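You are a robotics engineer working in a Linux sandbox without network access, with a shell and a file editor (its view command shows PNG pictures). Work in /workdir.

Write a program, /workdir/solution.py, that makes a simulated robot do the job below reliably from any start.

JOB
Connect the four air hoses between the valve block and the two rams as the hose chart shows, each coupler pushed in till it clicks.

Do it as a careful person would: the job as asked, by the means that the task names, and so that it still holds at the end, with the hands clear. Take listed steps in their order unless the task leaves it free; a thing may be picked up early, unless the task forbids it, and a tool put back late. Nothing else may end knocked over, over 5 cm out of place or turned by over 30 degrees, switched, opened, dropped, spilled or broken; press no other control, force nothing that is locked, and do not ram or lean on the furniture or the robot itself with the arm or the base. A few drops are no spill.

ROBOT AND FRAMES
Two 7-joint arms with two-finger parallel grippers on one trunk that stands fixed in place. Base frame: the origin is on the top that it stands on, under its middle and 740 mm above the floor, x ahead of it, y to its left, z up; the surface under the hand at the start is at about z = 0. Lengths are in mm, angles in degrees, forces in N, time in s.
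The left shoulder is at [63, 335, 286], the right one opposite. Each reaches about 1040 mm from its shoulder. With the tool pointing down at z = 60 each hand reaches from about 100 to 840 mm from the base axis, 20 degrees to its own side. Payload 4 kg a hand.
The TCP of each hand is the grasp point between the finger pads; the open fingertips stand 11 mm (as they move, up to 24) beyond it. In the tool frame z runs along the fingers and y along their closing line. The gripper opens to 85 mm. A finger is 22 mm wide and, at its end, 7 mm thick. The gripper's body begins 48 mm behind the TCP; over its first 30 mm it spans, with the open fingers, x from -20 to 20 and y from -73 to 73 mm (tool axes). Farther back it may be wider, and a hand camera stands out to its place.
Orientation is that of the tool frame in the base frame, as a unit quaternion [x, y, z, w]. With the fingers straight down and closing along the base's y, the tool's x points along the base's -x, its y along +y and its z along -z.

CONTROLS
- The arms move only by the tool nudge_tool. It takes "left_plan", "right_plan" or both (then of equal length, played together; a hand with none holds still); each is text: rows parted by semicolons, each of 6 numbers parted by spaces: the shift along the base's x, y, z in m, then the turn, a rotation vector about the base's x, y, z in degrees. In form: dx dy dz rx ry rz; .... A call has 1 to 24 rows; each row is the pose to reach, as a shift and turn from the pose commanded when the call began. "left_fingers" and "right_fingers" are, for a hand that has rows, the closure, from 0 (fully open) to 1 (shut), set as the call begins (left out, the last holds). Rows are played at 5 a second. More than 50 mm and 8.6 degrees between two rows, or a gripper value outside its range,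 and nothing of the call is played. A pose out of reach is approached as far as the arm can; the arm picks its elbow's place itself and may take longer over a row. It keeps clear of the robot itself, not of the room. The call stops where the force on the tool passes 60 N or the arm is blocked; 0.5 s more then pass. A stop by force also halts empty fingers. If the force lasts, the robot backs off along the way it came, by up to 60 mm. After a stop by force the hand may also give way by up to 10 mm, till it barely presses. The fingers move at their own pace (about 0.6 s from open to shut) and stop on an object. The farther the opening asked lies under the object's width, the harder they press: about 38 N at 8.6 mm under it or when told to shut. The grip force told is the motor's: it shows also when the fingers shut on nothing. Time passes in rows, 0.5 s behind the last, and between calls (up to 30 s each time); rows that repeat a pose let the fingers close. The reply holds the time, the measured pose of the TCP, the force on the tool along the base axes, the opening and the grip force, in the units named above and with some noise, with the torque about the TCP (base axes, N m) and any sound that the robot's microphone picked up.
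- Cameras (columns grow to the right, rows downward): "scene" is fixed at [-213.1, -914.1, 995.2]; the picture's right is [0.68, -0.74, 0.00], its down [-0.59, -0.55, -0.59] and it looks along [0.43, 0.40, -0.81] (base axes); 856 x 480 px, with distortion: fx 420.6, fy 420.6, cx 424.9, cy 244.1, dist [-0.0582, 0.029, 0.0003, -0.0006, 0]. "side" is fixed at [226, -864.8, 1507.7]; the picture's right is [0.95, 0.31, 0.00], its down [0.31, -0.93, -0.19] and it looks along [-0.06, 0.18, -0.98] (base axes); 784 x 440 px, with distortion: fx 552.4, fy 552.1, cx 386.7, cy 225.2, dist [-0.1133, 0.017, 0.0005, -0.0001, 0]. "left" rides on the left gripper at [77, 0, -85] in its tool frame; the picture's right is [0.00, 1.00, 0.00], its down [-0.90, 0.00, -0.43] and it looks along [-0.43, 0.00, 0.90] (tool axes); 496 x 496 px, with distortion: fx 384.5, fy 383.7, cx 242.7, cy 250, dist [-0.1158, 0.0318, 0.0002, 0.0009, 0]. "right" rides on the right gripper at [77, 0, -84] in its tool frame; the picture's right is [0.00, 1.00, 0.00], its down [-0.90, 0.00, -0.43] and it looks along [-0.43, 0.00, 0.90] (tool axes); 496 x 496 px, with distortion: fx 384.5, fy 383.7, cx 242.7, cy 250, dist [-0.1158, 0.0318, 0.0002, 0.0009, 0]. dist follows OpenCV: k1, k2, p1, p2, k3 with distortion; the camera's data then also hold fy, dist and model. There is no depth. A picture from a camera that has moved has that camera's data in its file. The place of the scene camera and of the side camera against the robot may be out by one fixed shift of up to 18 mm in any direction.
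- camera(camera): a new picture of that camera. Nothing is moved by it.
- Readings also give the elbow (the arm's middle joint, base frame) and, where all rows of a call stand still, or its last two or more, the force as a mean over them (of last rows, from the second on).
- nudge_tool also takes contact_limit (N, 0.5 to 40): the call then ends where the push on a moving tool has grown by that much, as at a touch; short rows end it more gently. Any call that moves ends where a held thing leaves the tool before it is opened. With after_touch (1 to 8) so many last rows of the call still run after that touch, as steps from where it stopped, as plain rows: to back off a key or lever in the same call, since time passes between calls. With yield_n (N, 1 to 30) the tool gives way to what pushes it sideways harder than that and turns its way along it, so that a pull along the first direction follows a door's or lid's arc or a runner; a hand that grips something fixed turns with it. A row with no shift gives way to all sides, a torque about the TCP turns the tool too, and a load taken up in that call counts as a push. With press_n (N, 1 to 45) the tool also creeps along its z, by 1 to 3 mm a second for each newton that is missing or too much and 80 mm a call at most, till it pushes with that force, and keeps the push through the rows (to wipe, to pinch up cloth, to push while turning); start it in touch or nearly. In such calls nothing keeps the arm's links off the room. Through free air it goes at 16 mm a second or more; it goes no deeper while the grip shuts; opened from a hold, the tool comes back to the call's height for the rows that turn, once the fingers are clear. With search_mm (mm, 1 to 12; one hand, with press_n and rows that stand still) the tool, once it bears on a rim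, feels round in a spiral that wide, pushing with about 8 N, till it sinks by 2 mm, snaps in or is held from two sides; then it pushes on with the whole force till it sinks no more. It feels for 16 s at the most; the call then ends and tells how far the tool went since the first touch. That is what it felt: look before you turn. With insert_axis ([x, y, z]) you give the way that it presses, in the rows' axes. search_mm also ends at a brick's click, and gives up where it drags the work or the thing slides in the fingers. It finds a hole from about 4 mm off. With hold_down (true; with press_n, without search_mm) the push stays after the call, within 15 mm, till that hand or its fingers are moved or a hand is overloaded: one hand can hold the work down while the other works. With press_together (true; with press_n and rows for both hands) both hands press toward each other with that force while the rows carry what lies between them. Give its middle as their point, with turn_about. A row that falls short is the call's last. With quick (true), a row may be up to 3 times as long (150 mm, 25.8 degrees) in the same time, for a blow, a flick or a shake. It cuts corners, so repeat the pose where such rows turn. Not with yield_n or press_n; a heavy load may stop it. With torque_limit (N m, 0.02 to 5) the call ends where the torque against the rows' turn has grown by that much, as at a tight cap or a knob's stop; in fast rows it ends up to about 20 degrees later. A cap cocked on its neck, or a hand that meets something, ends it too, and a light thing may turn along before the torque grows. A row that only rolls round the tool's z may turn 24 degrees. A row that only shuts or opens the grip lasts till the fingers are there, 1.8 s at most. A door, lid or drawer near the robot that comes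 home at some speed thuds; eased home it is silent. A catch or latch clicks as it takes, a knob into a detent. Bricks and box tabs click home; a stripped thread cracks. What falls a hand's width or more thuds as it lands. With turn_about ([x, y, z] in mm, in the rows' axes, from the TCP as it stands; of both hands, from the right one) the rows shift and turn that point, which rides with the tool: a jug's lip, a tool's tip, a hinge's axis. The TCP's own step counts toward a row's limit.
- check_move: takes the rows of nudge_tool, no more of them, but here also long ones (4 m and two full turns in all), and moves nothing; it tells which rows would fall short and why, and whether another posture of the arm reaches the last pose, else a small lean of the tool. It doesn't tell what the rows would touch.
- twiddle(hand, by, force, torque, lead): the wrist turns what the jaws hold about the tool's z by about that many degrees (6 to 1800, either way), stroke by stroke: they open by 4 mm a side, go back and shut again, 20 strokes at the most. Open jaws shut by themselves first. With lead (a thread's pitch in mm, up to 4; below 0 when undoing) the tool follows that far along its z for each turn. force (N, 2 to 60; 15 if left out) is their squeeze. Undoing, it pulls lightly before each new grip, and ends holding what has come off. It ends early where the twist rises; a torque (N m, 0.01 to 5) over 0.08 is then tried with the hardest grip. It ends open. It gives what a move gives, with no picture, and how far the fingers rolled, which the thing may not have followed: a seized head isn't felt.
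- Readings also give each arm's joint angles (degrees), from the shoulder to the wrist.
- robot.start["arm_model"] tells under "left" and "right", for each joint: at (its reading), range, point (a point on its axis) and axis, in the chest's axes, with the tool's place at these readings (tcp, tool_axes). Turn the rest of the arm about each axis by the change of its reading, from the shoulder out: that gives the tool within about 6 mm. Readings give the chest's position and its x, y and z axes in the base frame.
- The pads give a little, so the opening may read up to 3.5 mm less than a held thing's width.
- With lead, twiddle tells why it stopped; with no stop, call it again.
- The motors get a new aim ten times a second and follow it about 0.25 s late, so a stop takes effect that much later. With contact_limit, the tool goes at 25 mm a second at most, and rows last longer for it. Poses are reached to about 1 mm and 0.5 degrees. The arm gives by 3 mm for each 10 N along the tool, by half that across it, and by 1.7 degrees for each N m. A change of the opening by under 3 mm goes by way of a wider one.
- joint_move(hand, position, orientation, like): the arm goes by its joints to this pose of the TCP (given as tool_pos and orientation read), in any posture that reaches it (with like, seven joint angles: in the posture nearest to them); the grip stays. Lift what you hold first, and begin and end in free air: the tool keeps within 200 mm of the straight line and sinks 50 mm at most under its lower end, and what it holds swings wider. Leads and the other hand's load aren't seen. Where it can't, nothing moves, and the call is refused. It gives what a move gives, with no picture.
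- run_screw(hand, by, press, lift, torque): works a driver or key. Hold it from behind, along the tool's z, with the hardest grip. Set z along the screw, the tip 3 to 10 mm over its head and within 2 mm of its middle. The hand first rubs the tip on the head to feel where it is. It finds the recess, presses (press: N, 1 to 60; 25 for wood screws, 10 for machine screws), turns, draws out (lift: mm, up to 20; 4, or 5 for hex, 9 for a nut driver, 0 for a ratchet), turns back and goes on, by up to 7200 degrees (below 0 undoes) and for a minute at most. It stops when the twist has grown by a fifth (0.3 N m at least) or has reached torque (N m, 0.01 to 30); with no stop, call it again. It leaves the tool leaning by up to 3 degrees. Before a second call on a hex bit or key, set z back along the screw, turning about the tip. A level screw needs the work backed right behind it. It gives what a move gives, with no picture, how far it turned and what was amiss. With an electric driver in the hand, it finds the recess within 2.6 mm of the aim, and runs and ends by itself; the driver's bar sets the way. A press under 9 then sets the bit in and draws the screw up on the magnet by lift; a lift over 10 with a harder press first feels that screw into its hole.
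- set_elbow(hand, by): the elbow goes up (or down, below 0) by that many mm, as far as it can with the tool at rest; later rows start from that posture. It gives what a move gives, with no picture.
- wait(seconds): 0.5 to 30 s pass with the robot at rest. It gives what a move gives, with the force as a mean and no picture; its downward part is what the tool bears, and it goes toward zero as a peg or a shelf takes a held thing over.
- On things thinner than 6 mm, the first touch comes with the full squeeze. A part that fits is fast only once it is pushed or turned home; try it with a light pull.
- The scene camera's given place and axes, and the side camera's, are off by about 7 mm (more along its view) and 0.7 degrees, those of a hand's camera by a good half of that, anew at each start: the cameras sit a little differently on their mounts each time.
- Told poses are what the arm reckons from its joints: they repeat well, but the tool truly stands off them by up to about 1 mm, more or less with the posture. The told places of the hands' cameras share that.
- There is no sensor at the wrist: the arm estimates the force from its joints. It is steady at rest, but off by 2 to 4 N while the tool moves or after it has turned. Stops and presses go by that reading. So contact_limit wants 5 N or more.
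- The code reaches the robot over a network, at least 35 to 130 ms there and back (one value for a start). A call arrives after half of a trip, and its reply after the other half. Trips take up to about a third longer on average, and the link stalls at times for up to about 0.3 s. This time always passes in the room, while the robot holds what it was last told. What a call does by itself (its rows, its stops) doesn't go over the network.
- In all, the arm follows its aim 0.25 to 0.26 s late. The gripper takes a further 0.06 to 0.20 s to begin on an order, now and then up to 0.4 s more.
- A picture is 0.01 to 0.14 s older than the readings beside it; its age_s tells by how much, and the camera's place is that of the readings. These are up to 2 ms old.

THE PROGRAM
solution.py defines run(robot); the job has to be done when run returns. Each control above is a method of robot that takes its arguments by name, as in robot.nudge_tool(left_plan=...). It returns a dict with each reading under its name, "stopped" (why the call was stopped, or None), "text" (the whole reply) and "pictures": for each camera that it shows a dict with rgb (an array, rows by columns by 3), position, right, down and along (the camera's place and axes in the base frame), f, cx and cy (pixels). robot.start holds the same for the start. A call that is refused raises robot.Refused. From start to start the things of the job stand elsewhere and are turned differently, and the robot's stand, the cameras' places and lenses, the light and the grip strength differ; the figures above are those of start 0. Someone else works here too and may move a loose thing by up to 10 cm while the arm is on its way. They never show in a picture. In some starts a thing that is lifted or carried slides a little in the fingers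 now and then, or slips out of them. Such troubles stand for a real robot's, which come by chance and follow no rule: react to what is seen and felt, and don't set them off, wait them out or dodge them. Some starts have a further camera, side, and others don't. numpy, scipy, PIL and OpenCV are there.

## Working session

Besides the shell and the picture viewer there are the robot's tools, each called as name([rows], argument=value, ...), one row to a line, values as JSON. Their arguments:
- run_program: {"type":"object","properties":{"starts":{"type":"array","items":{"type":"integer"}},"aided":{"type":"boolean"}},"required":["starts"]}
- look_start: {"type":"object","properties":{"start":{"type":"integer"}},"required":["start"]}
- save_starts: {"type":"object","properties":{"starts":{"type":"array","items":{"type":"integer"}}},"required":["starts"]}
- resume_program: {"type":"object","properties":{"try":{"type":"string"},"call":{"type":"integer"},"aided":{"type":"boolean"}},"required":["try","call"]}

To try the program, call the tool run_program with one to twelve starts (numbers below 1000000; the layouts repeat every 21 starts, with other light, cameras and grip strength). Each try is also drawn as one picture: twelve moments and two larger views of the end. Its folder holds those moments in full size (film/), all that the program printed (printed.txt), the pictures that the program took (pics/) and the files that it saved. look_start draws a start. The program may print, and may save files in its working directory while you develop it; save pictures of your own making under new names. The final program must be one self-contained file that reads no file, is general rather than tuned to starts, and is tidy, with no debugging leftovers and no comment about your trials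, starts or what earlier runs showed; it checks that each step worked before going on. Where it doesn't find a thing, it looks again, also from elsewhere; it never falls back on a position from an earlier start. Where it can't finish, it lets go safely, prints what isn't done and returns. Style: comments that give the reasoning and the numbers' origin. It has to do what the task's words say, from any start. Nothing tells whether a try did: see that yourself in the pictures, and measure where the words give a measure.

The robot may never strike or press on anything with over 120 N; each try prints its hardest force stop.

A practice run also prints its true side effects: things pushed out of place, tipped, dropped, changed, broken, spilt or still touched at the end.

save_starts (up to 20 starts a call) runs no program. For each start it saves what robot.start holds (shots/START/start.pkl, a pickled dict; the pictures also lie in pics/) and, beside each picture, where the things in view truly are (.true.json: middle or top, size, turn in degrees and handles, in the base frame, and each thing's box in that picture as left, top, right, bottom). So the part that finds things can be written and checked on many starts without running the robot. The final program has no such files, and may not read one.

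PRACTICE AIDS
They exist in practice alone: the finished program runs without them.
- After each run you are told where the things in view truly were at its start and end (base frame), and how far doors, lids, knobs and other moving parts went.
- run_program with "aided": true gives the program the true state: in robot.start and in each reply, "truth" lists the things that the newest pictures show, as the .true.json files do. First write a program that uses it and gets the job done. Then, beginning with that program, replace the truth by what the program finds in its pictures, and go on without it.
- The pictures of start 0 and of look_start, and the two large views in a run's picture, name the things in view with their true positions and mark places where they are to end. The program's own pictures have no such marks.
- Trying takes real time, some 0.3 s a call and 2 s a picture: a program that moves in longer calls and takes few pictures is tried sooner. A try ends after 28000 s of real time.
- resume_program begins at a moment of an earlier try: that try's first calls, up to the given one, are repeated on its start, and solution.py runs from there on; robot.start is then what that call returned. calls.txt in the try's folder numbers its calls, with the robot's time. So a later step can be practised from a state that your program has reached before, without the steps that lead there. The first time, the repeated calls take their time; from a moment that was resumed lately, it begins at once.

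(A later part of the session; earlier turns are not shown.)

```bash
cd /workdir && cat src/70_job.py
```

```text
# ------------------------------------------------------------------ the job

SAFE_HEIGHT = 420.0  # the chart, the tallest thing on the table, ends at 365
ROUNDS = 26          # eight couplers, and twice as many more for shifts and setbacks
# In the frame of the hand's pose: what the fingers sweep as they come down and shut, and what they would enclose.
BESIDE = grid_of(np.arange(-12, 13, 3), np.r_[-22:-11:2, 12:23:2], np.arange(-4, 45, 4))
FINGER_SPACE = np.vstack([BESIDE, grid_of(np.arange(-12, 28, 3), np.arange(-9, 10, 3), np.arange(12, 45, 4))])


def same_place(a, b):
    """Whether two sightings are of one coupler; two that point opposite ways may lie side by side."""
    return np.linalg.norm(a[:2] - b[:2]) < (14 if abs(wrap(a[3] - b[3])) > 120 else 25)


def obstruction(views, loose, grip):
    """How many points of the fingers' space hold another hose; that is so only where all pictures show one."""
    points, seen = around(grip, FINGER_SPACE), []
    for view in views:
        others = np.max([view.maps[name] for name in (*COLOURS, "brass") if name != loose.colour], 0)
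        others *= view.maps[loose.colour] < 0.2
        others *= ~silhouette(view, around(loose.pose, grid_of((-15, TIP + 2), (-9.5, 9.5), (-7, 7)))) | bool(loose.lead)
        seen.append(view.sample(others, points))
    return int((np.min(seen, 0) > 0.5).sum())


class Job:
    def __init__(self, robot):
        self.robot = robot
        self.arms = [Arm(robot, hand) for hand in ("left", "right")]
        self.arm = self.module = self.pairs = self.planner = None
        self.plugged = set()
        self.tried = []  # what was gripped, or was to be, since a coupler last went into a port
        self.last_resort = False  # nothing lies free, so the fingers feel their way in between the hoses

    # -------------------------------------------------------------- getting to know the place

    def take_arm(self, place):
        """Choose the arm that is nearer to a place, and fold the other one away on its own side."""
        self.arm, idle = sorted(self.arms, key=lambda arm: np.linalg.norm(arm.body.shoulder - place))
        idle.body.rods = POST + self.arm.body.as_rods(self.arm.joints)
        spot = (idle.body.shoulder * [1, 1, 0] + 290 * heading(20 * np.sign(idle.body.shoulder[1]))
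                + (SAFE_HEIGHT + 30) * UP)
        if np.linalg.norm(idle.pose[:3] - spot) > 20 and not idle.visit(
                [np.r_[spot, yaw, 0, 0] for yaw in range(0, 360, 45)]):
            raise Setback("the idle arm could not be parked")
        self.arm.body.rods = POST + idle.body.as_rods(idle.joints)

    def look_at(self, module, target, distances, tilts, turns=(0, 25, -25), calibrated=True):
        """A hand picture of a point in the module's frame, the first choices preferred; None if out of reach."""
        choices = [view_pose(module.world(target), distance, module.yaw + turn, tilt, roll)
                   for roll in (0, 18, -18) for turn in turns for distance in distances for tilt in tilts]
        return self.arm.look(calibrated) if self.arm.visit(choices) else None

    def confirm_module(self, guess):
        """Look down on a guess.  It is the module if it looks so and the chart behind it can be read."""
        self.take_arm(guess.origin)
        module = None
        for target in ([80, 0, 140], [140, 0, 200], [140, -110, 200], [140, 110, 200]):
            view = self.look_at(module or guess, target, (540, 480), (24, 14))
            if view is None:
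                continue
            if module is None:
                score, module = find_module(view, open_fingers(view), guess.origin, 200)
                print("module", score, module and (module.origin, module.yaw))  # dbg
                if score < 0.6:
                    return False
            self.pairs = read_chart(view, module)
            if self.pairs is not None:
                self.module = self.arm.body.module = module
                return True
        return False

    def find_the_module(self):
        for arm in self.arms:
            arm.line(np.r_[arm.pose[:2], max(arm.pose[2], SAFE_HEIGHT), arm.pose[3:]], opening=85)
        fixed = [name for name in ("scene", "side") if name in self.robot.start["pictures"]]
        pictures = self.robot.start["pictures"]
        for _ in range(3):
            guesses = [guess for name in fixed for guess in module_guesses(View(pictures[name]))]
            for _, guess in sorted(guesses, key=lambda guess: -guess[0])[:4]:
                with contextlib.suppress(Setback):
                    if self.confirm_module(guess):
                        return
            # The arms stand elsewhere now, and hide other things.
            pictures = {name: self.robot.camera(camera=name)["pictures"][name] for name in fixed}
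        raise Setback("the module and its chart were not found")

    def measure_ports(self):
        """Sight the ports from several sides; that gives the module's place and the camera's error."""
        views = []
        for distances in ((230, 280), (300, 340), (200, 250)):
            for left, turn, tilt in ((-190, 30, 35), (-60, -35, 30), (0, 0, 40), (60, 35, 45), (190, -30, 35)):
                view = self.look_at(self.module, [0, left, PORT_Z], distances, (tilt, tilt - 10),
                                    (turn, turn + 15, turn - 15), calibrated=False)
                views += [view] if view else []
            module, error = self.module, np.zeros(6)
            for reach in (18, 5):
                sightings = [(index, port, see_port(view.corrected(error), module, port, reach))
                             for index, view in enumerate(views) for port in range(8)]
                sightings = [sighting for sighting in sightings if sighting[2] is not None]
                module, error, misses = fit_module(views, sightings, module)
            print(module.origin, module.yaw, error, [(i, k, round(float(m), 1)) for (i, k, _), m in zip(sightings, misses)])  # dbg
            good = [port for (_, port, _), miss in zip(sightings, misses) if miss < 1.5]
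            if len(good) >= 12 and len(set(good)) >= 7:
                self.module = self.arm.body.module = module
                self.arm.camera_error = error
                self.planner = Planner(self.arm.body, module, self.pairs, self.plugged)
                return
        raise Setback("the ports could not be measured")

    # -------------------------------------------------------------- the hoses on the table

    def keep_hoses(self, view):
        """Blank the module and the chart out of a picture's colour maps."""
        pixels = np.indices(view.rgb.shape[:2]).transpose(1, 2, 0)[..., ::-1]
        x, y, _ = np.moveaxis(self.module.local(view.at_height(pixels, 0)), -1, 0)
        other = ndimage.binary_dilation(module_silhouette(view, self.module)) | (x > 90) | (np.abs(y) > 680)
        view.maps = {name: image * ~other for name, image in view.maps.items()}
        return view

    def sights_in(self, view, colour):
        """(doubt, Loose) of a colour's couplers in a picture, without those that are plugged in."""
        for score, pose in spot_couplers(view, colour):
            # The more nearly a coupler is seen from above, the less its unknown height matters.
            doubt = np.linalg.norm(pose[:2] - view.place[:2]) / 3000 - score
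            for port in self.pairs[colour]:
                seat = self.planner.seat(port)
                if np.linalg.norm(view.at_height(view.project(pose[:3]), PORT_Z) - seat[:3]) < 18:
                    if port not in self.plugged:
                        yield doubt, Loose(colour, seat)
                    break
            else:
                yield doubt, Loose(colour, pose)

    def surveys(self):
        """The loose couplers and each hose's points on the table, from ever more pictures."""
        sights, hoses = [], {colour: np.zeros((0, 3)) for colour in COLOURS}
        # The later rows look behind the arm's column, over the table's edge and close to the module.
        for x, lefts in ((-190, (330, 0, -330)), (-280, (480, -100, -440)), (-70, (420, 140, -140, -420))):
            for left in sorted(lefts, reverse=self.module.local(self.arm.pose[:3])[1] > 0):
                view = self.look_at(self.module, [x, left, 0], (520, 450), (0, 12), (0, 35, -35, 70, -70))
                if view is not None:
                    self.keep_hoses(view)
                    for colour in COLOURS:
                        sights += self.sights_in(view, colour)
                        pixels = np.argwhere(view.maps[colour] > 0.6)[:, ::-1]
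                        hoses[colour] = np.vstack([hoses[colour], view.at_height(pixels, HOSE_RADIUS)])
            couplers = []
            for _, loose in sorted(sights, key=lambda sight: sight[0]):
                others = [other.pose for other in couplers if other.colour == loose.colour]
                if (len(others) < len(self.planner.free_ports(loose.colour))
                        and not any(same_place(loose.pose, other) for other in others)):
                    couplers.append(loose)
            yield couplers, hoses

    def choose(self, couplers, hoses):
        """What to grip next and its plan; None if there is nothing."""
        planner, candidates = self.planner, list(couplers)
        awkward = [3 * min([cost for cost, _ in planner.grips(loose.pose)] + [8]) for loose in couplers]

        def trouble(done):
            """How hard the other hoses are to take by their better end, once this one is connected too."""
            return sum(min((cost + planner.trapped(loose, done) for cost, loose in zip(awkward, couplers)
                            if loose.colour == colour), default=0) for colour in COLOURS if colour != done)

        for colour in COLOURS:
            ports = planner.free_ports(colour)
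            if ports and len(hoses[colour]):
                anchor = hoses[colour].mean(0) if len(ports) == 2 else planner.seat(planner.partner(colour, ports[0]))
                candidates += [Loose(colour, pose, lead) for pose, lead in spot_handles(hoses[colour], anchor)
                               if abs(self.module.local(pose[:3])[1]) < 540]  # farther out lie other things
        gap, ranked = gap_to(hoses), []
        for loose in candidates:
            tried = sum(other.colour == loose.colour and bool(other.lead) == bool(loose.lead)
                        and same_place(other.pose, loose.pose) for other in self.tried)
            crowded = np.mean(gap(around(loose.pose, BESIDE * [1, 1.15, 0])) < 1.5) * (loose.pose[2] < PORT_Z)
            cost = (25 * tried + 30 * ramp(crowded, 0.02, 0.12) + planner.trapped(loose)
                    + (20 + loose.lead / 25 if loose.lead else 0))
            # A begun hose is finished first.  Then comes one near the ports whose bow hinders the others least.
            if len(planner.free_ports(loose.colour)) == 2:
                cost += 45 - np.median(self.module.local(hoses[loose.colour])[:, 0]) / 40 + trouble(loose.colour) / 2
            if tried < 2:
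                ranked.append((cost, loose))
        best, limit = None, np.inf
        for cost, loose in sorted(ranked, key=lambda entry: entry[0]):
            if cost < limit:
                plan = planner.plan(loose, hoses, self.arm.joints, limit=limit - cost)
                print("  ", loose.colour, round(loose.lead), self.module.local(loose.pose[:3]), round(wrap(loose.pose[3] - self.module.yaw)), f"cost {cost:.1f}", plan and (round(float(plan.cost), 1), plan.port, int(plan.roll), plan.held[4:]))  # dbg
                if plan is not None:
                    best, limit = (loose, plan), cost + plan.cost
        return best

    def next_step(self):
        """(loose, plan, hoses) of the next thing to do, or None.  It looks on while a better one may be hidden."""
        self.arm.line(self.arm.aim, opening=85)  # open fingers hide the least
        step = None
        for couplers, hoses in self.surveys():
            choice = self.choose(couplers, hoses)
            step = choice and (*choice, hoses)
            begun = {colour for colour in COLOURS if len(self.planner.free_ports(colour)) == 1}
            if step and (len(couplers) + len(self.plugged) == 8
                         or choice[1].port is not None and begun <= {loose.colour for loose in couplers}):
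                break
        return step

    # -------------------------------------------------------------- one coupler

    def line_up(self, loose, plan, hoses):
        """Measure what is to be gripped from above and from the hover pose, and plan again from there."""
        arm = self.arm
        for _ in range(3):
            hover, posture = plan.run.poses[0], plan.run.postures[0]
            choices = [view_pose(loose.pose[:3], distance, hover[3] + turn, tilt, roll) for distance in (240, 300)
                       for tilt, roll in ((0, 0), (6, 0), (15, 18), (15, -18), (42, 0)) for turn in (0, 30, -30)]
            if not arm.visit(choices, like=posture):
                raise Setback("it cannot be looked at")
            views = [self.keep_hoses(arm.look())]
            if not arm.travel(posture, hover):
                break
            views.append(self.keep_hoses(arm.look()))
            pose = (measure_handle(views[1], loose.colour, loose.pose) if loose.lead
                    else measure_coupler(views, loose.colour, loose.pose))
            print("measured", pose, "guess", loose.pose)  # dbg
            if pose is None:
                raise Setback("it is not where it was seen")
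            near = np.linalg.norm(pose[:2] - loose.pose[:2]) < 25
            loose = loose._replace(pose=pose)
            here = self.planner.plan(loose, hoses, arm.joints, arm.pose, plan.cost + 10) if near else None
            if here is not None:
                grip = here.run.poses[here.run.marks[2]]
                print("taken", obstruction(views, loose, grip), here.port, here.roll, here.held, "way yaws", np.round(wrap(here.run.poses[here.run.marks][:, 3] - self.module.yaw)), "top", here.run.poses[:, 2].max())  # dbg
                if obstruction(views, loose, grip) > 20 and not self.last_resort:
                    self.tried.append(loose)  # a second look would show the same
                    raise Setback("another hose lies in the fingers' way")
                return here
            plan = self.planner.plan(loose, hoses, arm.joints)
            if plan is None:
                break
        raise Setback("it cannot be reached")

    def check_hold(self, loose):
        width = 2 * (HOSE_RADIUS if loose.lead else RADIUS)
        if self.arm.stopped or not width - 3.5 < self.arm.width < width + 1.5:  # the pads give a little
            raise Setback("it is not in the fingers")

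    def pick_up(self, loose, plan):
        arm = self.arm
        hover, grip, lift = plan.run.poses[plan.run.marks[1:4]]
        arm.line(hover, opening=OPENING, rest=2)
        arm.line(backed_off(grip, 20))
        arm.line(grip, contact_limit=10)
        if np.linalg.norm(arm.pose[:3] - grip[:3]) > 3.5:
            raise Setback("the fingers did not get down beside it")
        arm.set_fingers(0)
        self.check_hold(loose)
        arm.line(lift, speed=100)
        self.check_hold(loose)

    def carry(self, loose, plan):
        arm, (_, poses, postures, marks) = self.arm, plan.run
        start, end = marks[3], marks[-4] + 1
        try:
            # A hose that may catch on a bow is drawn out by feel: about 35 N pull a coupler out of its port.
            if self.planner.trapped(loose) > 15:
                start = marks[4]
                if not arm.line(poses[start], contact_limit=18):
                    raise Setback("it has caught on another hose")
            arm.follow(poses[start:end], postures[start:end])
        except Setback:  # the way back slackens the hose
            here = marks[3] + np.linalg.norm(poses[marks[3]:end, :3] - arm.pose[:3], axis=1).argmin()
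            arm.follow(poses[here:marks[3] - 1:-1], postures[here:marks[3] - 1:-1])
            arm.line(poses[marks[2]], contact_limit=10)
            raise
        self.check_hold(loose)

    def put_down(self, plan):
        self.arm.line(plan.run.poses[plan.run.marks[-2]], contact_limit=10)
        self.arm.set_fingers(OPENING)
        self.arm.line(backed_off(self.arm.aim, HOVER), speed=100)

    def see_hold(self, colour, held):
        """How the coupler sits in the fingers now; it may have slid or tipped on the way."""
        view = self.arm.look().seen_from(self.arm.pose)
        # The pads fix its side and its yaw.  One picture tells depth poorly, so that is half trusted.
        pose, misfit = fit_coupler([view], colour, held, [3, 0.05, 0.5, 0.3, 2])
        print("held", held, "->", pose, misfit)  # dbg
        if misfit > 0.15 or (np.abs(pose - held)[[0, 2, 4]] > [6, 3, 9]).any():
            raise Setback("it has slid in the fingers")
        return pose

    def push_home(self, loose, plan, held):
        """Push the coupler into its port till it clicks, and try it with a light pull."""
        arm, (inward, left, _) = self.arm, self.module.axes.T
        seat, mouth = self.planner.at_port(plan.port, held, plan.roll), port_places(self.module)[plan.port]

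        def before_seat(short, turn=np.zeros(3)):
            rocked = Rotation.from_rotvec(turn, degrees=True).as_matrix()
            return pose_from(mouth + rocked @ (seat[:3] - mouth) - short * inward, rocked @ axes_of(seat))

        outside = (seat - arm.aim)[:3] @ inward > 22
        if outside:
            arm.line(before_seat(22), speed=80)
        arm.heard.discard("snap")
        # The catch takes at about 12 N, and the arm gives 1 mm for each 2 N.
        arm.line(before_seat(-10), contact_limit=25)
        if "snap" not in arm.heard and (seat - arm.pose)[:3] @ inward > 7:  # the nipple bears on the rim
            arm.line(before_seat(18), speed=60)
            self.check_hold(loose)
            arm.line(arm.aim, rest=1, press_n=20, search_mm=6, insert_axis=inward.tolist())
            found = (arm.pose - seat)[:3]
            if found @ inward < -7:
                raise Setback("it did not find its port")
            seat[:3] += found - (found @ inward) * inward
        # A coupler that stands askew sticks short of the catch; a firmer push with some rocking frees it.
        for turn in (0 * UP, 3 * UP, -3 * UP, 4 * left, -4 * left):
            if "snap" not in arm.heard:
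                arm.line(before_seat(-16, turn), speed=40, rest=1)
        short = (seat - arm.pose)[:3] @ inward
        if short > 9:
            raise Setback("it did not go into its port")
        # The catch has 3 mm of play; the other 4.5 mm make a pull of 9 N.
        arm.line(before_seat(short + 7.5), speed=40, rest=2)
        self.check_hold(loose)
        held_back = (arm.pose - arm.aim)[:3] @ inward
        print("pull", short, held_back, arm.force @ inward, arm.heard)  # dbg
        arm.line(before_seat(short - 1.5))  # take up the play again
        arm.line(before_seat(short + 1.5), opening=OPENING, rest=3)
        arm.line(backed_off(arm.aim, 70), speed=100)
        # One that only sticks withstands the pull too.  Let go, the port lines it up for a second push.
        if held_back < 2 or outside and "snap" not in arm.heard:
            raise Setback("it did not click in")
        self.plugged.add(plan.port)

    def let_go(self):
        """Leave whatever state a setback found the hand in, with nothing held and the hand clear."""
        arm, module = self.arm, self.module
        if 3 < arm.width < 22 and arm.aim[2] > 20:
            x, y, z = module.local(arm.aim[:3])
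            # Set down nearer to the module, a coupler could not be gripped again.
            arm.line(np.r_[module.world([min(x, -125), y, z]), arm.aim[3:]], contact_limit=12)
            arm.line(np.r_[arm.aim[:2], 20, arm.aim[3:]], contact_limit=10)
        if arm.width < 22:
            arm.set_fingers(OPENING)
        if arm.aim[2] < HOVER:
            arm.line(backed_off(arm.aim, 70), speed=100)

    def handle(self, loose, plan, hoses):
        """Grip a coupler and plug it in, or only shift it."""
        try:
            plan = self.line_up(loose, plan, hoses)
            self.pick_up(loose, plan)
            self.carry(loose, plan)
            if plan.port is not None:
                self.push_home(loose, plan, self.see_hold(loose.colour, plan.held))
                print(f"{loose.colour} hose: connected to {PORT_NAMES[plan.port]}")
                self.tried, self.last_resort = [], False
                return
            self.put_down(plan)
            print(f"{loose.colour} hose: shifted for a better grip")
        except Setback as setback:
            print(f"{loose.colour} hose: {setback}")
            self.let_go()
        self.tried.append(loose)

    # -------------------------------------------------------------- the whole

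    def check_ports(self):
        """Look at the plugged ports, and forget those whose coupler is not seen seated."""
        self.arm.line(self.arm.aim, opening=85)
        self.arm.heard.discard("pop")
        unseen = {port: colour for colour in COLOURS for port in self.pairs[colour] if port in self.plugged}
        for left, tilt in ((130, 0), (-130, 0), (-150, 15), (0, 15), (150, 15), (220, 0)):
            view = self.look_at(self.module, [-SEATED, left, PORT_Z], (330, 390), (tilt, tilt + 8)) if unseen else None
            for port, colour in list(unseen.items()) if view else []:
                seat = self.planner.seat(port)
                if view.inside(view.project(seat[:3]), 25):
                    pose, misfit = fit_coupler([view], colour, seat, [10, 0.3, 0.3, 1, 1])
                    short = (seat - pose)[:3] @ self.module.axes[:, 0]
                    print("  seat", port, round(misfit, 2), round(short, 1))  # dbg
                    # The catch has 3 mm of play; a coupler that has not reached it stands 5 mm out or more.
                    if misfit < 0.12 and abs(short) < 4.2:
                        del unseen[port]
        self.plugged -= set(unseen)

    def connect_all(self):
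        for _ in range(ROUNDS):
            try:
                if "pop" in self.arm.heard:  # the sound of a coupler that is pulled out
                    self.check_ports()
                step = self.next_step() if len(self.plugged) < 8 else None
                if step:
                    self.handle(*step)
                    continue
                before = set(self.plugged)
                self.check_ports()
                if len(self.plugged) == 8 or self.last_resort and self.plugged == before:
                    return
                self.tried, self.last_resort = [], self.plugged == before
            except Setback as setback:
                print(setback)

    def stand_clear(self):
        with contextlib.suppress(Setback):
            self.arm.visit([np.r_[self.module.world([x, y, 350]), self.module.yaw + turn, 0, 0]
                            for x in (-120, -200) for y in (-150, 0, 150) for turn in (0, 60, -60)])


def run(robot):
    job = Job(robot)
    try:
        job.find_the_module()
        job.measure_ports()
    except Setback as setback:
        print(f"Not done, no hose is connected: {setback}.")
        return
    job.connect_all()
    job.stand_clear()
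    missing = [f"{colour} hose to {PORT_NAMES[port]}" for colour in COLOURS for port in job.planner.free_ports(colour)]
    print(f"Not done: {', '.join(missing)}." if missing else "All four hoses are connected.")
```

```bash
cd /workdir && cat src/10_view.py src/20_find.py src/30_ports.py src/35_couplers.py; cat dev/spy.py; cat dev/t18.py; ls runs | tail -20
```

```text
# ------------------------------------------------------------------ pictures

class View:
    """One picture, white-balanced, with its camera."""

    def __init__(self, picture):
        self.place = np.array(picture["position"], float)
        u, _, vt = np.linalg.svd(np.array([picture[k] for k in ("right", "down", "along")], float))
        self.axes = u @ vt
        self.lens = np.array([[picture["f"], 0, picture["cx"]],
                              [0, picture.get("fy", picture["f"]), picture["cy"]], [0, 0, 1.0]])
        self.dist = np.array(picture.get("dist", np.zeros(5)), float)
        self.rgb = self.balanced(np.asarray(picture["rgb"], np.float32))

    @staticmethod
    def balanced(rgb):
        """Most of any picture is grey steel, wall or floor, so its commonest tint is the cast."""
        pixels = rgb[::4, ::4].reshape(-1, 3)
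        usable = (pixels.min(1) > 35) & (pixels.max(1) < 245)
        if usable.sum() < 200:
            return rgb
        tint = np.log(pixels[usable] / pixels[usable][:, 1:2])
        cast = np.zeros(3)
        for width in (0.5, 0.2, 0.1):
            near = np.abs(tint - cast).max(1) < width
            if near.any():
                cast = np.median(tint[near], 0)
        return rgb * np.exp(cast.mean() - cast).astype(np.float32)

    def maps(self):
        return colour_maps(self.rgb)

    def corrected(self, error):
        """The same picture with the camera shifted (mm) and turned (degrees) in its own axes."""
        view = copy.copy(self)
        view.place = self.place + error[:3] @ self.axes
        view.axes = Rotation.from_rotvec(error[3:], degrees=True).as_matrix() @ self.axes
        return view

    def seen_from(self, pose):
        """The same picture with the camera given in the frame of a pose."""
        view = copy.copy(self)
        view.place, view.axes = (self.place - pose[:3]) @ axes_of(pose), self.axes @ axes_of(pose)
        return view

    def project(self, points):
        """Pixels of points; those behind or far beside the camera land outside the picture."""
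        p = (np.asarray(points, float) - self.place) @ self.axes.T
        depth = np.maximum(p[..., 2], 1e-3)
        x, y = np.clip(p[..., 0] / depth, -3, 3), np.clip(p[..., 1] / depth, -3, 3)
        r = np.minimum(x * x + y * y, 2.0)
        k1, k2, p1, p2, k3 = self.dist
        gain = 1 + r * (k1 + r * (k2 + r * k3))
        return np.stack([
            self.lens[0, 0] * (x * gain + 2 * p1 * x * y + p2 * (r + 2 * x * x)) + self.lens[0, 2],
            self.lens[1, 1] * (y * gain + 2 * p2 * x * y + p1 * (r + 2 * y * y)) + self.lens[1, 2]], -1)

    def rays(self, pixels):
        pixels = np.asarray(pixels, float)
        if pixels.size == 0:
            return np.zeros((0, 3))
        flat = cv2.undistortPoints(pixels.reshape(-1, 1, 2), self.lens, self.dist).reshape(-1, 2)
        return (np.c_[flat, np.ones(len(flat))] @ self.axes).reshape(pixels.shape[:-1] + (3,))

    def at_height(self, pixels, z):
        """Where the pixels' rays come down to a height; far away if they do not."""
        rays = self.rays(pixels)
        return self.place + rays * ((z - self.place[2]) / np.minimum(rays[..., 2:], -1e-3))

    def inside(self, pixels, border=0):
        rows, columns = self.rgb.shape[:2]
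        return ((pixels >= border) & (pixels <= np.array([columns, rows]) - 1 - border)).all(-1)

    def sample(self, image, points):
        """Values of an image of this view at points in space; 0 outside of it."""
        return sample(image, self.project(points))


def sample(image, pixels):
    flat = np.asarray(pixels, np.float32).reshape(-1, 2)
    padded = np.zeros((-(-len(flat) // 1024) * 1024, 2), np.float32)  # remap wants a 2-D map
    padded[:len(flat)] = flat
    values = cv2.remap(image, padded.reshape(-1, 1024, 2), None, cv2.INTER_LINEAR)
    return values.reshape((-1,) + image.shape[2:])[:len(flat)].reshape(pixels.shape[:-1] + image.shape[2:])


def ramp(value, low, high):
    return np.clip((value - low) / (high - low), 0.0, 1.0)


def colour_maps(rgb):
    """For each hose colour and for brass, how much each pixel looks like it (0 to 1)."""
    hue, saturation, value = cv2.split(cv2.cvtColor(rgb / 255.0, cv2.COLOR_RGB2HSV))
    # Hue, its tolerance and the least saturation, as the hand cameras show them.  Brass (saturation
    # 0.57) has the hue of the yellow plastic (0.78), so the brass map takes in that plastic too.
    paints = {"blue": (207, 22, 0.4), "green": (130, 38, 0.28), "orange": (14, 16, 0.42),
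              "yellow": (46, 12, 0.61), "brass": (43, 14, 0.32)}
    return {name: (ramp(tolerance - np.abs(wrap(hue - middle)), -3, 3) * ramp(value, 0.08, 0.16)
                   * ramp(saturation - least, -0.09, 0.09)) for name, (middle, tolerance, least) in paints.items()}


# ------------------------------------------------------------------ the module, roughly

def tones(rgb):
    """Lightness and blueness, the two things that tell the module's painted parts apart."""
    logs = np.log(np.asarray(rgb, np.float32) + 20)
    return np.stack([logs.mean(-1), 1.5 * (logs[..., 2] - logs[..., 0])], -1)


@functools.cache
def module_pattern():
    """Points, outward normals and tones of the module and of the table before it."""
    # Rough colours will do: they are only compared by correlation.
    blue, black, grey, steel = (35, 80, 135), (38, 38, 42), (135, 138, 145), (120, 118, 115)
    front, top = (-1, 0, 0), (0, 0, 1)
    block, caps = np.linspace(-84, 84, 10), np.array([137, 158, 222, 243])
    solenoids = [-72, -52, -32, -12, 18, 38, 58, 74]
    patches = [([0], block, [18, 30, 50, 70], front, blue), ([4, 22], block, [77], top, blue),
               ([26], solenoids, [88], front, black), ([36], solenoids, [99], top, black),
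               ([0], -caps, [18, 40, 70], front, black), ([6, 28, 48], -caps, [79], top, black),
               ([0], caps, [18, 70], front, grey), ([6, 48], caps, [79], top, grey),
               ([-20, -45], np.linspace(-260, 260, 18), [0], top, steel),
               ([8, 28, 50], [-300, -275, 275, 300], [11], top, steel)]
    rows = [(point, normal, colour) for xs, ys, zs, normal, colour in patches
            for point in itertools.product(xs, ys, zs)]
    points, normals, colours = (np.array(column, float) for column in zip(*rows))
    return points, normals, tones(colours)


def match_module(view, image, stands):
    """Correlation between the module, set down at each (x, y, yaw), and an image of tones and visibility."""
    points, normals, wanted = module_pattern()
    axes = turned("z", stands[:, 2:])
    placed = np.einsum("kij,nj->kni", axes, points)
    placed[..., :2] += stands[:, None, :2]
    facing = np.clip(np.einsum("kij,nj,kni->kn", axes, normals, unit(view.place - placed)), 0, 1)
    seen = view.sample(image, placed)
    weight = (facing * seen[..., 2])[..., None]
    total = weight.sum(1, keepdims=True) + 1e-6
    a, b = (v - (v * weight).sum(1, keepdims=True) / total for v in (seen[..., :2], wanted[None]))
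    together, spread_a, spread_b = ((weight * v).sum((1, 2)) for v in (a * b, a * a, b * b))
    # A match that is mostly hidden, or much paler than the paint, is no evidence.
    shown = ramp(total[:, 0, 0] / (facing.sum(1) + 1e-6), 0.3, 0.8)
    return shown * together / np.sqrt(np.maximum(spread_a, 0.4 * spread_b) * spread_b + 1e-6)


def find_module(view, hidden, near=np.zeros(3), within=1300.0):
    """The correlation and the frame of the module's best match in a picture.

    The search starts from every blue spot, as if it were the valve block.
    """
    usable = (~hidden).astype(np.float32)
    pixels = np.argwhere(ndimage.binary_opening(view.maps["blue"] * usable > 0.3, np.ones((2, 2))))[:, ::-1]
    spots = np.unique(np.round(view.at_height(pixels, 60.0)[:, :2] / 25), axis=0) * 25
    spots = spots[np.linalg.norm(spots - near[:2], axis=1) < within]
    if not len(spots):
        return 0.0, None
    stands = np.array([[*spot, yaw] for yaw in range(0, 360, 12) for spot in spots])
    pixel_size = np.linalg.norm(np.r_[np.median(spots, 0), 0] - view.place) / view.lens[0, 0]
    offsets = np.array(list(itertools.product((-1, 0, 1), repeat=3)))
    for blur, step, keep in ((9, 10, 40), (6, 6, 12), (4, 3, 4), (3, 1.5, 2), (3, 0.7, 1)):
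        image = np.dstack([cv2.GaussianBlur(tones(view.rgb), (0, 0), blur / pixel_size), usable])
        scores = np.concatenate([match_module(view, image, part)
                                 for part in np.array_split(stands, len(stands) // 1000 + 1)])
        stands = stands[np.argsort(-scores)[:keep]]
        for _ in range(3):
            tries = stands[:, None] + offsets * [step, step, step * 0.4]
            scores = match_module(view, image, tries.reshape(-1, 3)).reshape(len(stands), -1)
            stands = tries[np.arange(len(stands)), scores.argmax(1)]
    return float(scores.max()), Frame(*stands[0])


def module_guesses(view):
    """The three best matches in a picture: the chart's drawing and blue boards match somewhat too."""
    guesses, hidden = [], np.zeros(view.rgb.shape[:2], bool)
    for _ in range(3):
        score, module = find_module(view, hidden)
        if score < 0.5:
            break
        guesses.append((score, module))
        hidden |= module_silhouette(view, module)
    return guesses


def silhouette(view, corners):
    """Mask of the pixels that the hull of these corners covers."""
    mask = np.zeros(view.rgb.shape[:2], np.uint8)
    if ((corners - view.place) @ view.axes[2] > 0).all():
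        cv2.fillConvexPoly(mask, cv2.convexHull(np.round(view.project(corners)).astype(np.int32)), 1)
    return mask.astype(bool)


def module_silhouette(view, module):
    return np.any([silhouette(view, module.world(list(itertools.product(*box.T)))) for box in MODULE_BOXES[1:]], 0)


def open_fingers(view):
    """Mask of the pixels that the open fingers cover in a hand camera's picture."""
    rows, columns = np.indices(view.rgb.shape[:2])
    return (rows > 285) & (np.abs(columns - view.lens[0, 2]) > 118) | (rows > 478)


# ------------------------------------------------------------------ ports and chart, exactly

def port_places(module):
    return module.world(np.c_[np.zeros(8), PORT_Y, np.full(8, PORT_Z)])


def see_port(view, module, port, reach):
    """The pixel of a free port's hole, sought within `reach` mm of where it should be, or None.

    Seen square on, a port is a black hole of 7 mm in a brass hexagon of 19 mm.
    """
    centre = port_places(module)[port]
    sight = unit(view.place - centre)
    if -sight @ module.axes[:, 0] < 0.3 or not view.inside(view.project(centre), 14):
        return None
    step = 0.4
    ticks = np.arange(-round((reach + 15) / step), round((reach + 15) / step) + 1) * step
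    left, up = np.meshgrid(ticks, ticks)
    points = centre + left[..., None] * module.axes[:, 1] + up[..., None] * UP
    logs = np.log(view.sample(view.rgb, points) + 15)
    red, warm = logs[..., 0], logs[..., 0] - logs[..., 2]
    radius = np.hypot(*np.meshgrid(*[np.arange(-35, 36) * step] * 2))

    def ring(image, inner, outer):
        kernel = (ramp(radius, inner - 0.3, inner + 0.3) * ramp(-radius, -outer - 0.3, -outer + 0.3)).astype(np.float32)
        return cv2.filter2D(image, -1, kernel / kernel.sum())

    hole = ring(red, 4.6, 8.0) - ring(red, -1, 2.8)
    brass = ring(warm, 5.0, 8.5) - ring(warm, 11.5, 13.5)
    score = np.where(np.hypot(left, up) <= reach, np.minimum(hole, 1.6 * brass), -1)
    row, column = np.unravel_index(score.argmax(), score.shape)
    if score[row, column] < 0.4:
        return None
    # The hole's own edge gives the centre, whatever the brass happens to mirror.
    window = np.hypot(left - left[row, column], up - up[row, column])
    dark, light = np.percentile(red[window < 3], 25), np.percentile(red[(window > 4.6) & (window < 8)], 20)
    weight = ramp(-red, -(0.35 * dark + 0.65 * light), -(0.65 * dark + 0.35 * light) + 1e-3) * (window < 5.2)
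    if light < dark + 0.25 or not 18 < weight.sum() * step ** 2 < 62:
        return None
    return view.project((points * weight[..., None]).sum((0, 1)) / weight.sum())


def fit_module(views, sightings, module):
    """The module's frame and the hand camera's mounting error that explain the ports' pixels.

    sightings are (index of the view, port, pixel).  Also gives each sighting's miss in pixels.
    """
    def misses(x):
        places = port_places(Frame(*x[:3]))
        pixels = [view.corrected(x[3:]).project(places) for view in views]
        return np.array([pixels[index][port] - pixel for index, port, pixel in sightings])

    # The camera's given place is good to about 4 mm and 0.4 degrees, a sighting to 0.7 pixels.
    fit = least_squares(lambda x: np.r_[misses(x).ravel() / 0.7, x[3:6] / 4, x[6:] / 0.4],
                        np.r_[module.origin[:2], module.yaw, np.zeros(6)], loss="soft_l1", f_scale=1.5)
    return Frame(*fit.x[:3]), fit.x[3:], np.linalg.norm(misses(fit.x), axis=1)


def read_chart(view, module):
    """For each colour its two ports, the left one first, or None if the chart is not shown whole.

    The chart draws the ports in a row as they are on the module, and each hose as a line from one
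    to another, so the order of the lines' eight ends is the order of the ports.
    """
    left, up = np.meshgrid(np.arange(330, -331, -1.0), np.arange(0, 300, 1.0))
    pivot = on_chart(0, 100) * [1, 1, 0]
    for turn in (0, 7, -7, 14, -14, 21, -21, 28, -28):  # it need not stand square to the module
        sheet = module.world((on_chart(left, up) - pivot) @ turned("z", turn).T + pivot)
        behind = module.local(view.at_height(view.project(sheet[::10, ::10]), 80.0))[..., 0] > 60
        behind = np.kron(behind, np.ones((10, 10), bool))[:left.shape[0], :left.shape[1]]
        ends = []
        for colour in COLOURS:
            # Of all that is painted in this colour, the line's level stretch is the lowest long thing.
            level = ndimage.binary_opening(behind & (view.sample(view.maps[colour], sheet) > 0.4), np.ones((1, 25)))
            pieces = [left[0, columns] for _, columns in ndimage.find_objects(ndimage.label(level)[0])]
            for piece in [piece for piece in pieces if len(piece) > 40][:1]:
                ends += [(piece.max() - 3, colour), (piece.min() + 3, colour)]
        if len(ends) < 8:
            continue
        places, colours = zip(*sorted(ends, reverse=True))
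        misses = np.polyval(np.polyfit(CHART_PORTS, places, 1), CHART_PORTS) - places
        pairs = {colour: tuple(port for port in range(8) if colours[port] == colour) for colour in COLOURS}
        # Every hose has to join one port of the valve block to one of a ram.
        if np.abs(misses).max() < 10 and all(sum(2 <= port <= 5 for port in pair) == 1 for pair in pairs.values()):
            return pairs
    return None


# ------------------------------------------------------------------ couplers

# A coupler, measured in close pictures, as (place along its axis, radius) from the point where it
# is gripped, the middle of its coloured sleeve.  Seated, its collar lies on the port.
SLEEVE = ((-15, 5), (-9, 8), (10, 8))
COLLAR = ((10, 8), (19, 8))
NIPPLE = ((19, 3.5), (30, 3.5), (32, 2))
RADIUS, SEATED, TIP = 8.0, 19.0, 32.0
HOSE_RADIUS = 3.5


def grid_of(*ticks):
    return np.array(list(itertools.product(*ticks)), float)


def coupler_score(view, colour, poses):
    """How well a picture shows a coupler at each pose: the weakest of its marks counts most."""
    own, brass = view.maps[colour], view.maps["brass"]

    def seen(image, along, across):
        values = view.sample(image, around(poses, grid_of(along, across, [0])))
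        return values.reshape(len(poses), len(along), len(across))

    marks = np.array([
        seen(own, (-7, -2, 3, 8), (-5.5, 0, 5.5)).mean((1, 2)),                     # the sleeve
        1 - seen(own, (-7, 0, 7), (-12, 12)).mean((1, 2)),                          # nothing beside it
        1 - seen(own, (-19, -23), (-8, 8)).mean((1, 2)),                            # a neck behind it
        seen(own, (-19, -26, -33, -40, -47), (-5, -2.5, 0, 2.5, 5)).max(2).mean(1),  # the hose goes on
        ramp(seen(brass, (13, 16, 23, 27), (-2.5, 0, 2.5)).mean((1, 2)), 0, 0.7),   # brass before it
        1 - seen(own, (14, 17, 37, 43), (-3, 3)).mean((1, 2))])                     # and no plastic
    whole = view.inside(view.project(around(poses, grid_of((-22, TIP), (-8, 8), [0])))).all(1)
    return whole * (marks.min(0) + 2 * marks.mean(0)) / 3


def spot_couplers(view, colour, height=RADIUS):
    """(score, pose) of the couplers of a colour in a picture, taken to lie level at this height."""
    own = view.maps[colour]
    scale = view.lens[0, 0] / (view.place[2] - height)
    # Blurred by 4 mm a hose keeps 0.62 of its colour and a sleeve 0.95; boards survive far more blur.
    thick, broad = (cv2.GaussianBlur(own, (0, 0), blur * scale) for blur in (4, 14))
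    patches, count = ndimage.label((thick > 0.74) & (broad < 0.7))
    found = []
    for pixel in ndimage.center_of_mass(patches > 0, patches, range(1, count + 1)):
        poses = grid_of((-6, -3, 0, 3, 6), (-6, -3, 0, 3, 6), [0], range(0, 360, 12), [0], [0])
        poses[:, :3] += view.at_height(np.array([pixel[::-1]]), height)
        best = poses[coupler_score(view, colour, poses).argmax()]
        poses = best + grid_of(np.arange(-3, 4), np.arange(-3, 4), [0], np.arange(-9, 10, 3), [0], [0])
        scores = coupler_score(view, colour, poses)
        if scores.max() > 0.75:
            found.append((float(scores.max()), poses[scores > scores.max() - 0.01].mean(0)))
    return found


def coverage(view, pose, profile, pixels, softness):
    """How much of each pixel a turned part of a coupler covers."""
    angles = np.radians(np.arange(0, 360, 20))
    rims = [(along, radius * np.cos(a), radius * np.sin(a)) for along, radius in profile for a in angles]
    outline = view.project(around(pose, rims))
    hull = outline[cv2.convexHull(outline.astype(np.float32), returnPoints=False)[:, 0]]
    normals = unit((np.roll(hull, -1, 0) - hull)[:, ::-1] * [1, -1])
    outside = (pixels @ normals.T - (hull * normals).sum(1)).max(1)
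    return ramp(-outside, -softness, softness)


def fit_coupler(views, colour, guess, spreads):
    """The coupler's pose that best explains the pictures, and the mean misfit (0 to 1) that is left.

    spreads tell how well x, y, z, yaw and pitch of the guess are known.
    """
    window = grid_of(np.arange(-16, 38, 0.7), np.arange(-12.6, 12.7, 0.7), [0])

    def misfits(x, samples, softness):
        pose, parts = np.r_[x, 0], []
        for view, pixels, own, brass in samples:
            sleeve, collar, nipple = (coverage(view, pose, part, pixels, softness) for part in (SLEEVE, COLLAR, NIPPLE))
            metal = np.maximum(collar, nipple)
            if (view.place - pose[:3]) @ axes_of(pose)[:, 0] > COLLAR[0][0]:  # seen from the front
                sleeve = sleeve * (1 - metal)
            else:
                metal = metal * (1 - sleeve)
            # Brass mirrors dark things too, so its outline counts for less than the plastic's.
            parts += [(sleeve - own)[window[:, 0] < 19], 0.4 * (metal - brass * (1 - own))[window[:, 0] > 4]]
        return np.concatenate(parts)

    def residuals(x, samples, softness):
        return np.r_[misfits(x, samples, softness), (x - guess[:5]) / spreads]

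    x = np.array(guess[:5], float)
    for softness in (5.0, 1.5):  # pixels; the blurred round widens the basin
        samples = []
        for view in views:
            pixels = view.project(around(np.r_[x, 0], window))
            own, brass = (sample(cv2.GaussianBlur(view.maps[name], (0, 0), softness / 2), pixels)
                          for name in (colour, "brass"))
            samples.append((view, pixels, own, brass))
        x = least_squares(residuals, x, lambda x, *more: approx_fprime(x, residuals, 0.1, *more), args=(samples, softness),
                          x_scale=[1, 1, 1, 3, 3], max_nfev=15, ftol=1e-4).x
    return np.r_[x, 0], float(np.abs(misfits(x, samples, softness)).mean())


def measure_coupler(views, colour, guess):
    """The pose of the coupler nearest to a guess, from two close pictures; None if they do not show one."""
    sights = []
    for view in views:
        poses = [pose for _, pose in spot_couplers(view, colour, guess[2])]
        sights += sorted(poses, key=lambda pose: np.linalg.norm(pose[:2] - guess[:2]))[:1]
    # Seen flat from behind a coupler hides its brass and is not spotted; then the fit starts from the guess.
    if len(sights) == 2 and np.linalg.norm(sights[0][:2] - sights[1][:2]) < 30:
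        # It may lie on other hoses or droop over the table's edge: its height is where the two lines
        # of sight come closest.
        heights = np.arange(-40.0, 70.0)[:, None]
        a, b = (view.place + (sight[:3] - view.place) * (heights - view.place[2]) / (sight[2] - view.place[2])
                for view, sight in zip(views, sights))
        best = (np.linalg.norm(a - b, axis=1) + 0.08 * np.abs(heights[:, 0] - RADIUS)).argmin()
        guess = np.r_[(a[best] + b[best]) / 2, sights[0][3:]]
    pose, misfit = fit_coupler(views, colour, guess, [8, 8, 3, 10, 2])
    if abs(pose[2] - RADIUS) < 3:  # on the table, which is known better than the pictures tell
        pose, misfit = fit_coupler(views, colour, np.r_[pose[:2], RADIUS, pose[3], 0, 0], [8, 8, 0.02, 10, 0.05])
    return pose if misfit < 0.15 else None


def spot_handles(points, anchor):
    """(pose, lead) of places where a hose lies flat, `lead` mm short of an end that points away from anchor."""
    handles = []
    for centre in np.unique(np.round(points[:, :2] / 20), axis=0) * 20:
        near = points[np.linalg.norm(points[:, :2] - centre, axis=1) < 20, :2]
        offsets = points[:, :2] - near.mean(0)
        distances = np.linalg.norm(offsets, axis=1)
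        # A raised stretch falls on different places in different pictures, and so looks broad.
        spreads, axes = np.linalg.eigh(np.cov(np.vstack([offsets[distances < 20], np.zeros((2, 2))]).T))
        way = axes[:, 1] * np.sign(axes[:, 1] @ (near.mean(0) - anchor[:2]))
        lead = distances[(distances < 190) & (offsets @ way > 0.6 * distances)].max(initial=0) - TIP
        pose = np.r_[near.mean(0), RADIUS, yaw_of(way), 0, 0]
        if (spreads[0] < 3.5 ** 2 and spreads[1] > 9.5 ** 2 and 35 < lead < 145
                and all(np.linalg.norm(pose[:2] - other[:2]) > 20 for other, _ in handles)):
            handles.append((pose, lead))
    return handles


def measure_handle(view, colour, guess):
    """The pose of a hose near a guess, from a close picture taken along it; None if it is not there."""
    along, across = np.arange(-15, 16, 3), np.arange(-18, 18.1, 0.5)
    points = around(guess, grid_of(along, across, [HOSE_RADIUS - RADIUS]))
    seen = view.sample(view.maps[colour], points).reshape(len(along), -1)
    widths = 0.5 * seen.sum(1)
    if widths.min() < HOSE_RADIUS or np.median(widths) > 4 * HOSE_RADIUS:
        return None
    slope, offset = np.polyfit(along, seen @ across / seen.sum(1), 1)
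    return np.r_[around(guess, [[0, offset, 0]])[0], guess[3] + np.degrees(np.arctan(slope)), 0, 0]


"""Development wrapper: logs each call and keeps every picture with the truth beside it."""
import time, pickle, numpy as np
np.set_printoptions(precision=1, suppress=True, linewidth=220)
class Spy:
    def __init__(s, robot, quiet=False):
        s.r = robot; s.start = robot.start; s.Refused = robot.Refused; s.n = 0; s.t0 = time.time(); s.truth = robot.start.get('truth'); s.quiet = quiet
    def __getattr__(s, name):
        f = getattr(s.r, name)
        def call(**k):
            t = time.time(); s.n += 1
            if s.n > 650 or t - s.t0 > 2400: raise RuntimeError('dev guard: too many calls or too long')
            try: r = f(**k)
            except s.Refused as e:
                print(f'  #{s.n} {name} REFUSED {e} {k}'); raise
            if name == 'camera':
                s.truth = r.get('truth')
                if s.truth is not None: pickle.dump(s.truth, open(f'truth_{s.n:03d}.pkl', 'wb'))
                print(f'  #{s.n} camera {k["camera"]} {time.time()-t:.1f}s')
            elif not s.quiet and 'time' in r:
                h = k.get('hand') or ('left' if 'left_plan' in k else 'right')
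                more = [l for l in r['text'].split('\n') if not l.startswith(('left_', 'right_', 'chest', 'time', 'right joints', 'left joints'))]
                off = np.abs(np.array(k['like']) - r[h + '_joint angles']).max() if 'like' in k else 0
                print(f"  #{s.n} {name[:5]} {h[0]} t={r['time']:.0f} real={time.time()-t:.1f}/{time.time()-s.t0:.0f} p={np.array(r[h+'_tool_pos'])} F={np.array(r[h+'_contact_force'])} w={r[h+'_width']} q={np.round(r[h+'_joint angles']).astype(int)} dq={off:.0f} {r['stopped'] or ''} {' | '.join(more)}")
            return r
        return call
import sys,time; sys.path.insert(0,'/workdir/dev')
import pickle,numpy as np,sol
from sol import *
np.set_printoptions(precision=0,suppress=True,linewidth=200)
start=pickle.load(open('/workdir/shots/7/start.pkl','rb'))
pairs={'blue':(1,2),'green':(0,4),'orange':(3,6),'yellow':(5,7)}
def setup(k):
    hand,other=('right','left') if k<3 else ('left','right')
    b=Body(start,hand); idle=Body(start,other); q=np.array([36,-6,50,81,4,103,150.])
    b.rods=POST+idle.as_rods(q if k<3 else q*[-1,1,1,1,1,1,1])
    m=[Frame(319.5,-550,0),Frame(319.5,-500,0),Frame(319.5,-450,0),Frame(340,368,135)][k]; b.module=m
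    return b,m,Planner(b,m,pairs,set())
if __name__=='__main__':
  for k in range(4):
    b,m,P=setup(k); print('column',m.local(b.shoulder)); t=time.time()
    for c in pairs:
        print(' ',c,{(p,s):round(float(P.finishing_cost(c,p,s)),1) for p in pairs[c] for s in (1,-1)},round(time.time()-t))
    for c,p in (('green',4),('blue',2),('blue',1)):
        for ang in (20,30,45,58,70):
            L=Loose(c,P.tail(c,p,-1,ang)); pl=P.cheapest(P.connections(L,[P.partner(c,p)],{}),np.zeros(7))
            print('   ',c,p,ang,m.local(L.pose[:3]),pl and (round(float(pl.cost),1),int(pl.roll),-pl.held[4:],pl.run.poses[pl.run.marks][3:-3,2],pl.run.poses[pl.run.marks][3:-3,3]-m.yaw))
015_start16
015_start17
015_start2
015_start3
015_start4
015_start8
015_start9
016_start37
017_start42
017_start43
017_start47
017_start48
017_start49
017_start52
017_start53
017_start54
017_start57
017_start60
017_start61
017_start62
```

```bash
cd /workdir && sed -n 1,400p runs/017_start57/log.txt | awk '/#(5[5-9]|6[0-9]|7[0-9]|8[0-9]) /' | cut -c1-220; ls runs/017_start57 | head -30; ls runs/017_start57/film
```

```text
  #55 joint l t=151 real=2.2/340 p=[366.  -22.4 109.7] F=[-0.9 -1.5  1. ] w=85.1 q=[  50   34    1   99   -1   47 -129] dq=1  
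  #56 camera left 1.3s
  #57 nudge l t=156 real=4.4/349 p=[365.7 -25.4 109.6] F=[ 0.  -1.   1.6] w=26.9 q=[  50   34    1   98   -1   47 -129] dq=0  
  #58 nudge l t=157 real=2.0/351 p=[365.8 -25.6  44.7] F=[-0.5  0.6  0.8] w=26.9 q=[  50   41    1  101   -2   38 -128] dq=0  
  #59 nudge l t=158 real=3.1/354 p=[365.9 -25.2  24.6] F=[ 2.4 -2.5  2.3] w=26.9 q=[  50   43    2  102   -2   35 -128] dq=0  
  #60 nudge l t=160 real=2.6/357 p=[365.9 -25.2  24.6] F=[ 1.6 -2.1  2.5] w=15.7 q=[  50   43    2  102   -2   35 -128] dq=0  
  #61 nudge l t=161 real=4.6/361 p=[365.4 -24.9 109.7] F=[ 1.9 -0.5 -0.4] w=15.7 q=[  51   34    2   98   -2   48 -128] dq=0  
  #62 joint l t=167 real=15.3/377 p=[299.9  89.4 113.6] F=[ 0.9 -2.5  0. ] w=16.0 q=[ 38  19  -1 128 -15  28 -24] dq=1  
  #63 joint l t=172 real=10.5/387 p=[280.4 209.9 115.5] F=[ 1.1 -1.5  0.6] w=16.0 q=[ 10  17  -1 133 -22  39  46] dq=1  
  #64 joint l t=173 real=2.5/390 p=[277.  229.8 116. ] F=[ 1.8 -1.1  1.1] w=16.0 q=[  6  18  -2 133 -20  42  54] dq=2  
  #65 camera left 1.6s
  #66 nudge l t=175 real=4.4/397 p=[268.6 237.3  55.5] F=[-0.4 -0.6 -0.4] w=16.0 q=[  3  28  -4 138 -26  27  62] dq=0  
  #67 nudge l t=177 real=4.1/401 p=[252.2 253.5  56.1] F=[ 10.3 -21.   -3.3] w=15.7 q=[ -3  27  -6 142 -26  24  68] dq=0  heard: snap
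  #68 nudge l t=179 real=4.2/405 p=[254.3 250.6  55.4] F=[-4.4  6.9 -1.5] w=15.7 q=[  0  28  -5 140 -25  26  65] dq=0  
  #69 nudge l t=180 real=1.7/407 p=[253.8 251.7  55.9] F=[  5.3 -10.1  -2.2] w=15.7 q=[ -2  28  -6 141 -26  24  67] dq=0  
  #70 nudge l t=181 real=1.7/409 p=[254.1 253.1  56.5] F=[ 1.4 -0.1  0.4] w=27.5 q=[ -1  27  -5 141 -25  25  66] dq=0  
  #71 nudge l t=182 real=1.3/410 p=[267.6 267.8 123.2] F=[ 2.2 -0.2  1.8] w=27.5 q=[ -1  16   0 134 -18  43  60] dq=0  
  #72 nudge l t=184 real=1.1/411 p=[267.8 267.9 123.7] F=[ 1.7 -0.5  2.5] w=85.1 q=[ -1  16   0 134 -17  44  60] dq=0  
  #73 joint l t=188 real=3.8/415 p=[268.4 -26.6 418.5] F=[ 2.8 -0.1 -0.4] w=85.1 q=[ 57  11  -4  74   2  91 -16] dq=4  
  #74 camera left 1.9s
  #75 joint l t=192 real=3.3/421 p=[501.4 207.9 418.4] F=[ 2.4 -1.2  1.3] w=85.1 q=[14 18  0 65 -2 94 31] dq=0  
  #76 camera left 1.2s
  #77 joint l t=195 real=2.9/425 p=[658.3 477.  417.3] F=[ 2.2 -2.2 -1. ] w=85.1 q=[-17  34   1  42  -8  90  27] dq=1  
  #78 camera left 1.7s
  #79 joint l t=217 real=18.9/466 p=[651.5 630.  149.5] F=[ 2.1 -0.6  0.9] w=85.1 q=[-29  61   9  36 -17  88 114] dq=4  
  #80 camera left 2.5s
  #81 joint l t=219 real=1.8/470 p=[657.9 594.8 110.3] F=[ 0.4  0.7 -0.2] w=85.1 q=[-21  57   8  51  -6  73 137] dq=1  
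  #82 camera left 1.5s
  #83 nudge l t=223 real=2.9/481 p=[658.1 593.8 109.8] F=[-0.5  0.5  0.3] w=27.2 q=[-21  57   7  51  -6  72 137] dq=0  
  #84 nudge l t=224 real=1.2/482 p=[658.6 594.2  45. ] F=[ 0.6 -1.6  1.1] w=27.2 q=[-21  61   6  54  -6  65 137] dq=0  
  #85 nudge l t=225 real=1.4/483 p=[658.5 593.8  24.4] F=[0.  1.5 1.7] w=27.2 q=[-22  63   6  55  -6  63 137] dq=0  
  #86 nudge l t=227 real=2.5/486 p=[658.6 593.8  24.7] F=[-0.6  1.2  1.8] w=15.7 q=[-22  63   6  55  -6  63 137] dq=0  
  #87 nudge l t=228 real=4.0/490 p=[658.6 593.1 110.5] F=[-0.9  2.2 -0.7] w=15.7 q=[-21  57   8  50  -6  73 137] dq=0  
  #88 joint l t=230 real=4.3/494 p=[565.  533.4 297.9] F=[1.7 2.4 0.7] w=15.7 q=[-23  34  -1  62   0  85 132] dq=1  
  #89 joint l t=232 real=4.9/499 p=[479.9 465.3 444.1] F=[-1.5  3.1  0.2] w=15.7 q=[-19  19  -2  58   1 103 127] dq=2  
calls.txt
film
film.png
log.txt
pics
printed.txt
solution.py
truth_005.pkl
truth_007.pkl
truth_009.pkl
truth_011.pkl
truth_013.pkl
truth_015.pkl
truth_018.pkl
truth_020.pkl
truth_022.pkl
truth_024.pkl
truth_026.pkl
truth_039.pkl
truth_048.pkl
truth_050.pkl
truth_052.pkl
truth_054.pkl
truth_056.pkl
truth_065.pkl
truth_074.pkl
truth_076.pkl
truth_078.pkl
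truth_080.pkl
truth_082.pkl
00_0s.png
01_36s.png
02_89s.png
03_117s.png
04_149s.png
05_177s.png
06_243s.png
07_293s.png
08_371s.png
09_460s.png
10_542s.png
11_647s.png
```

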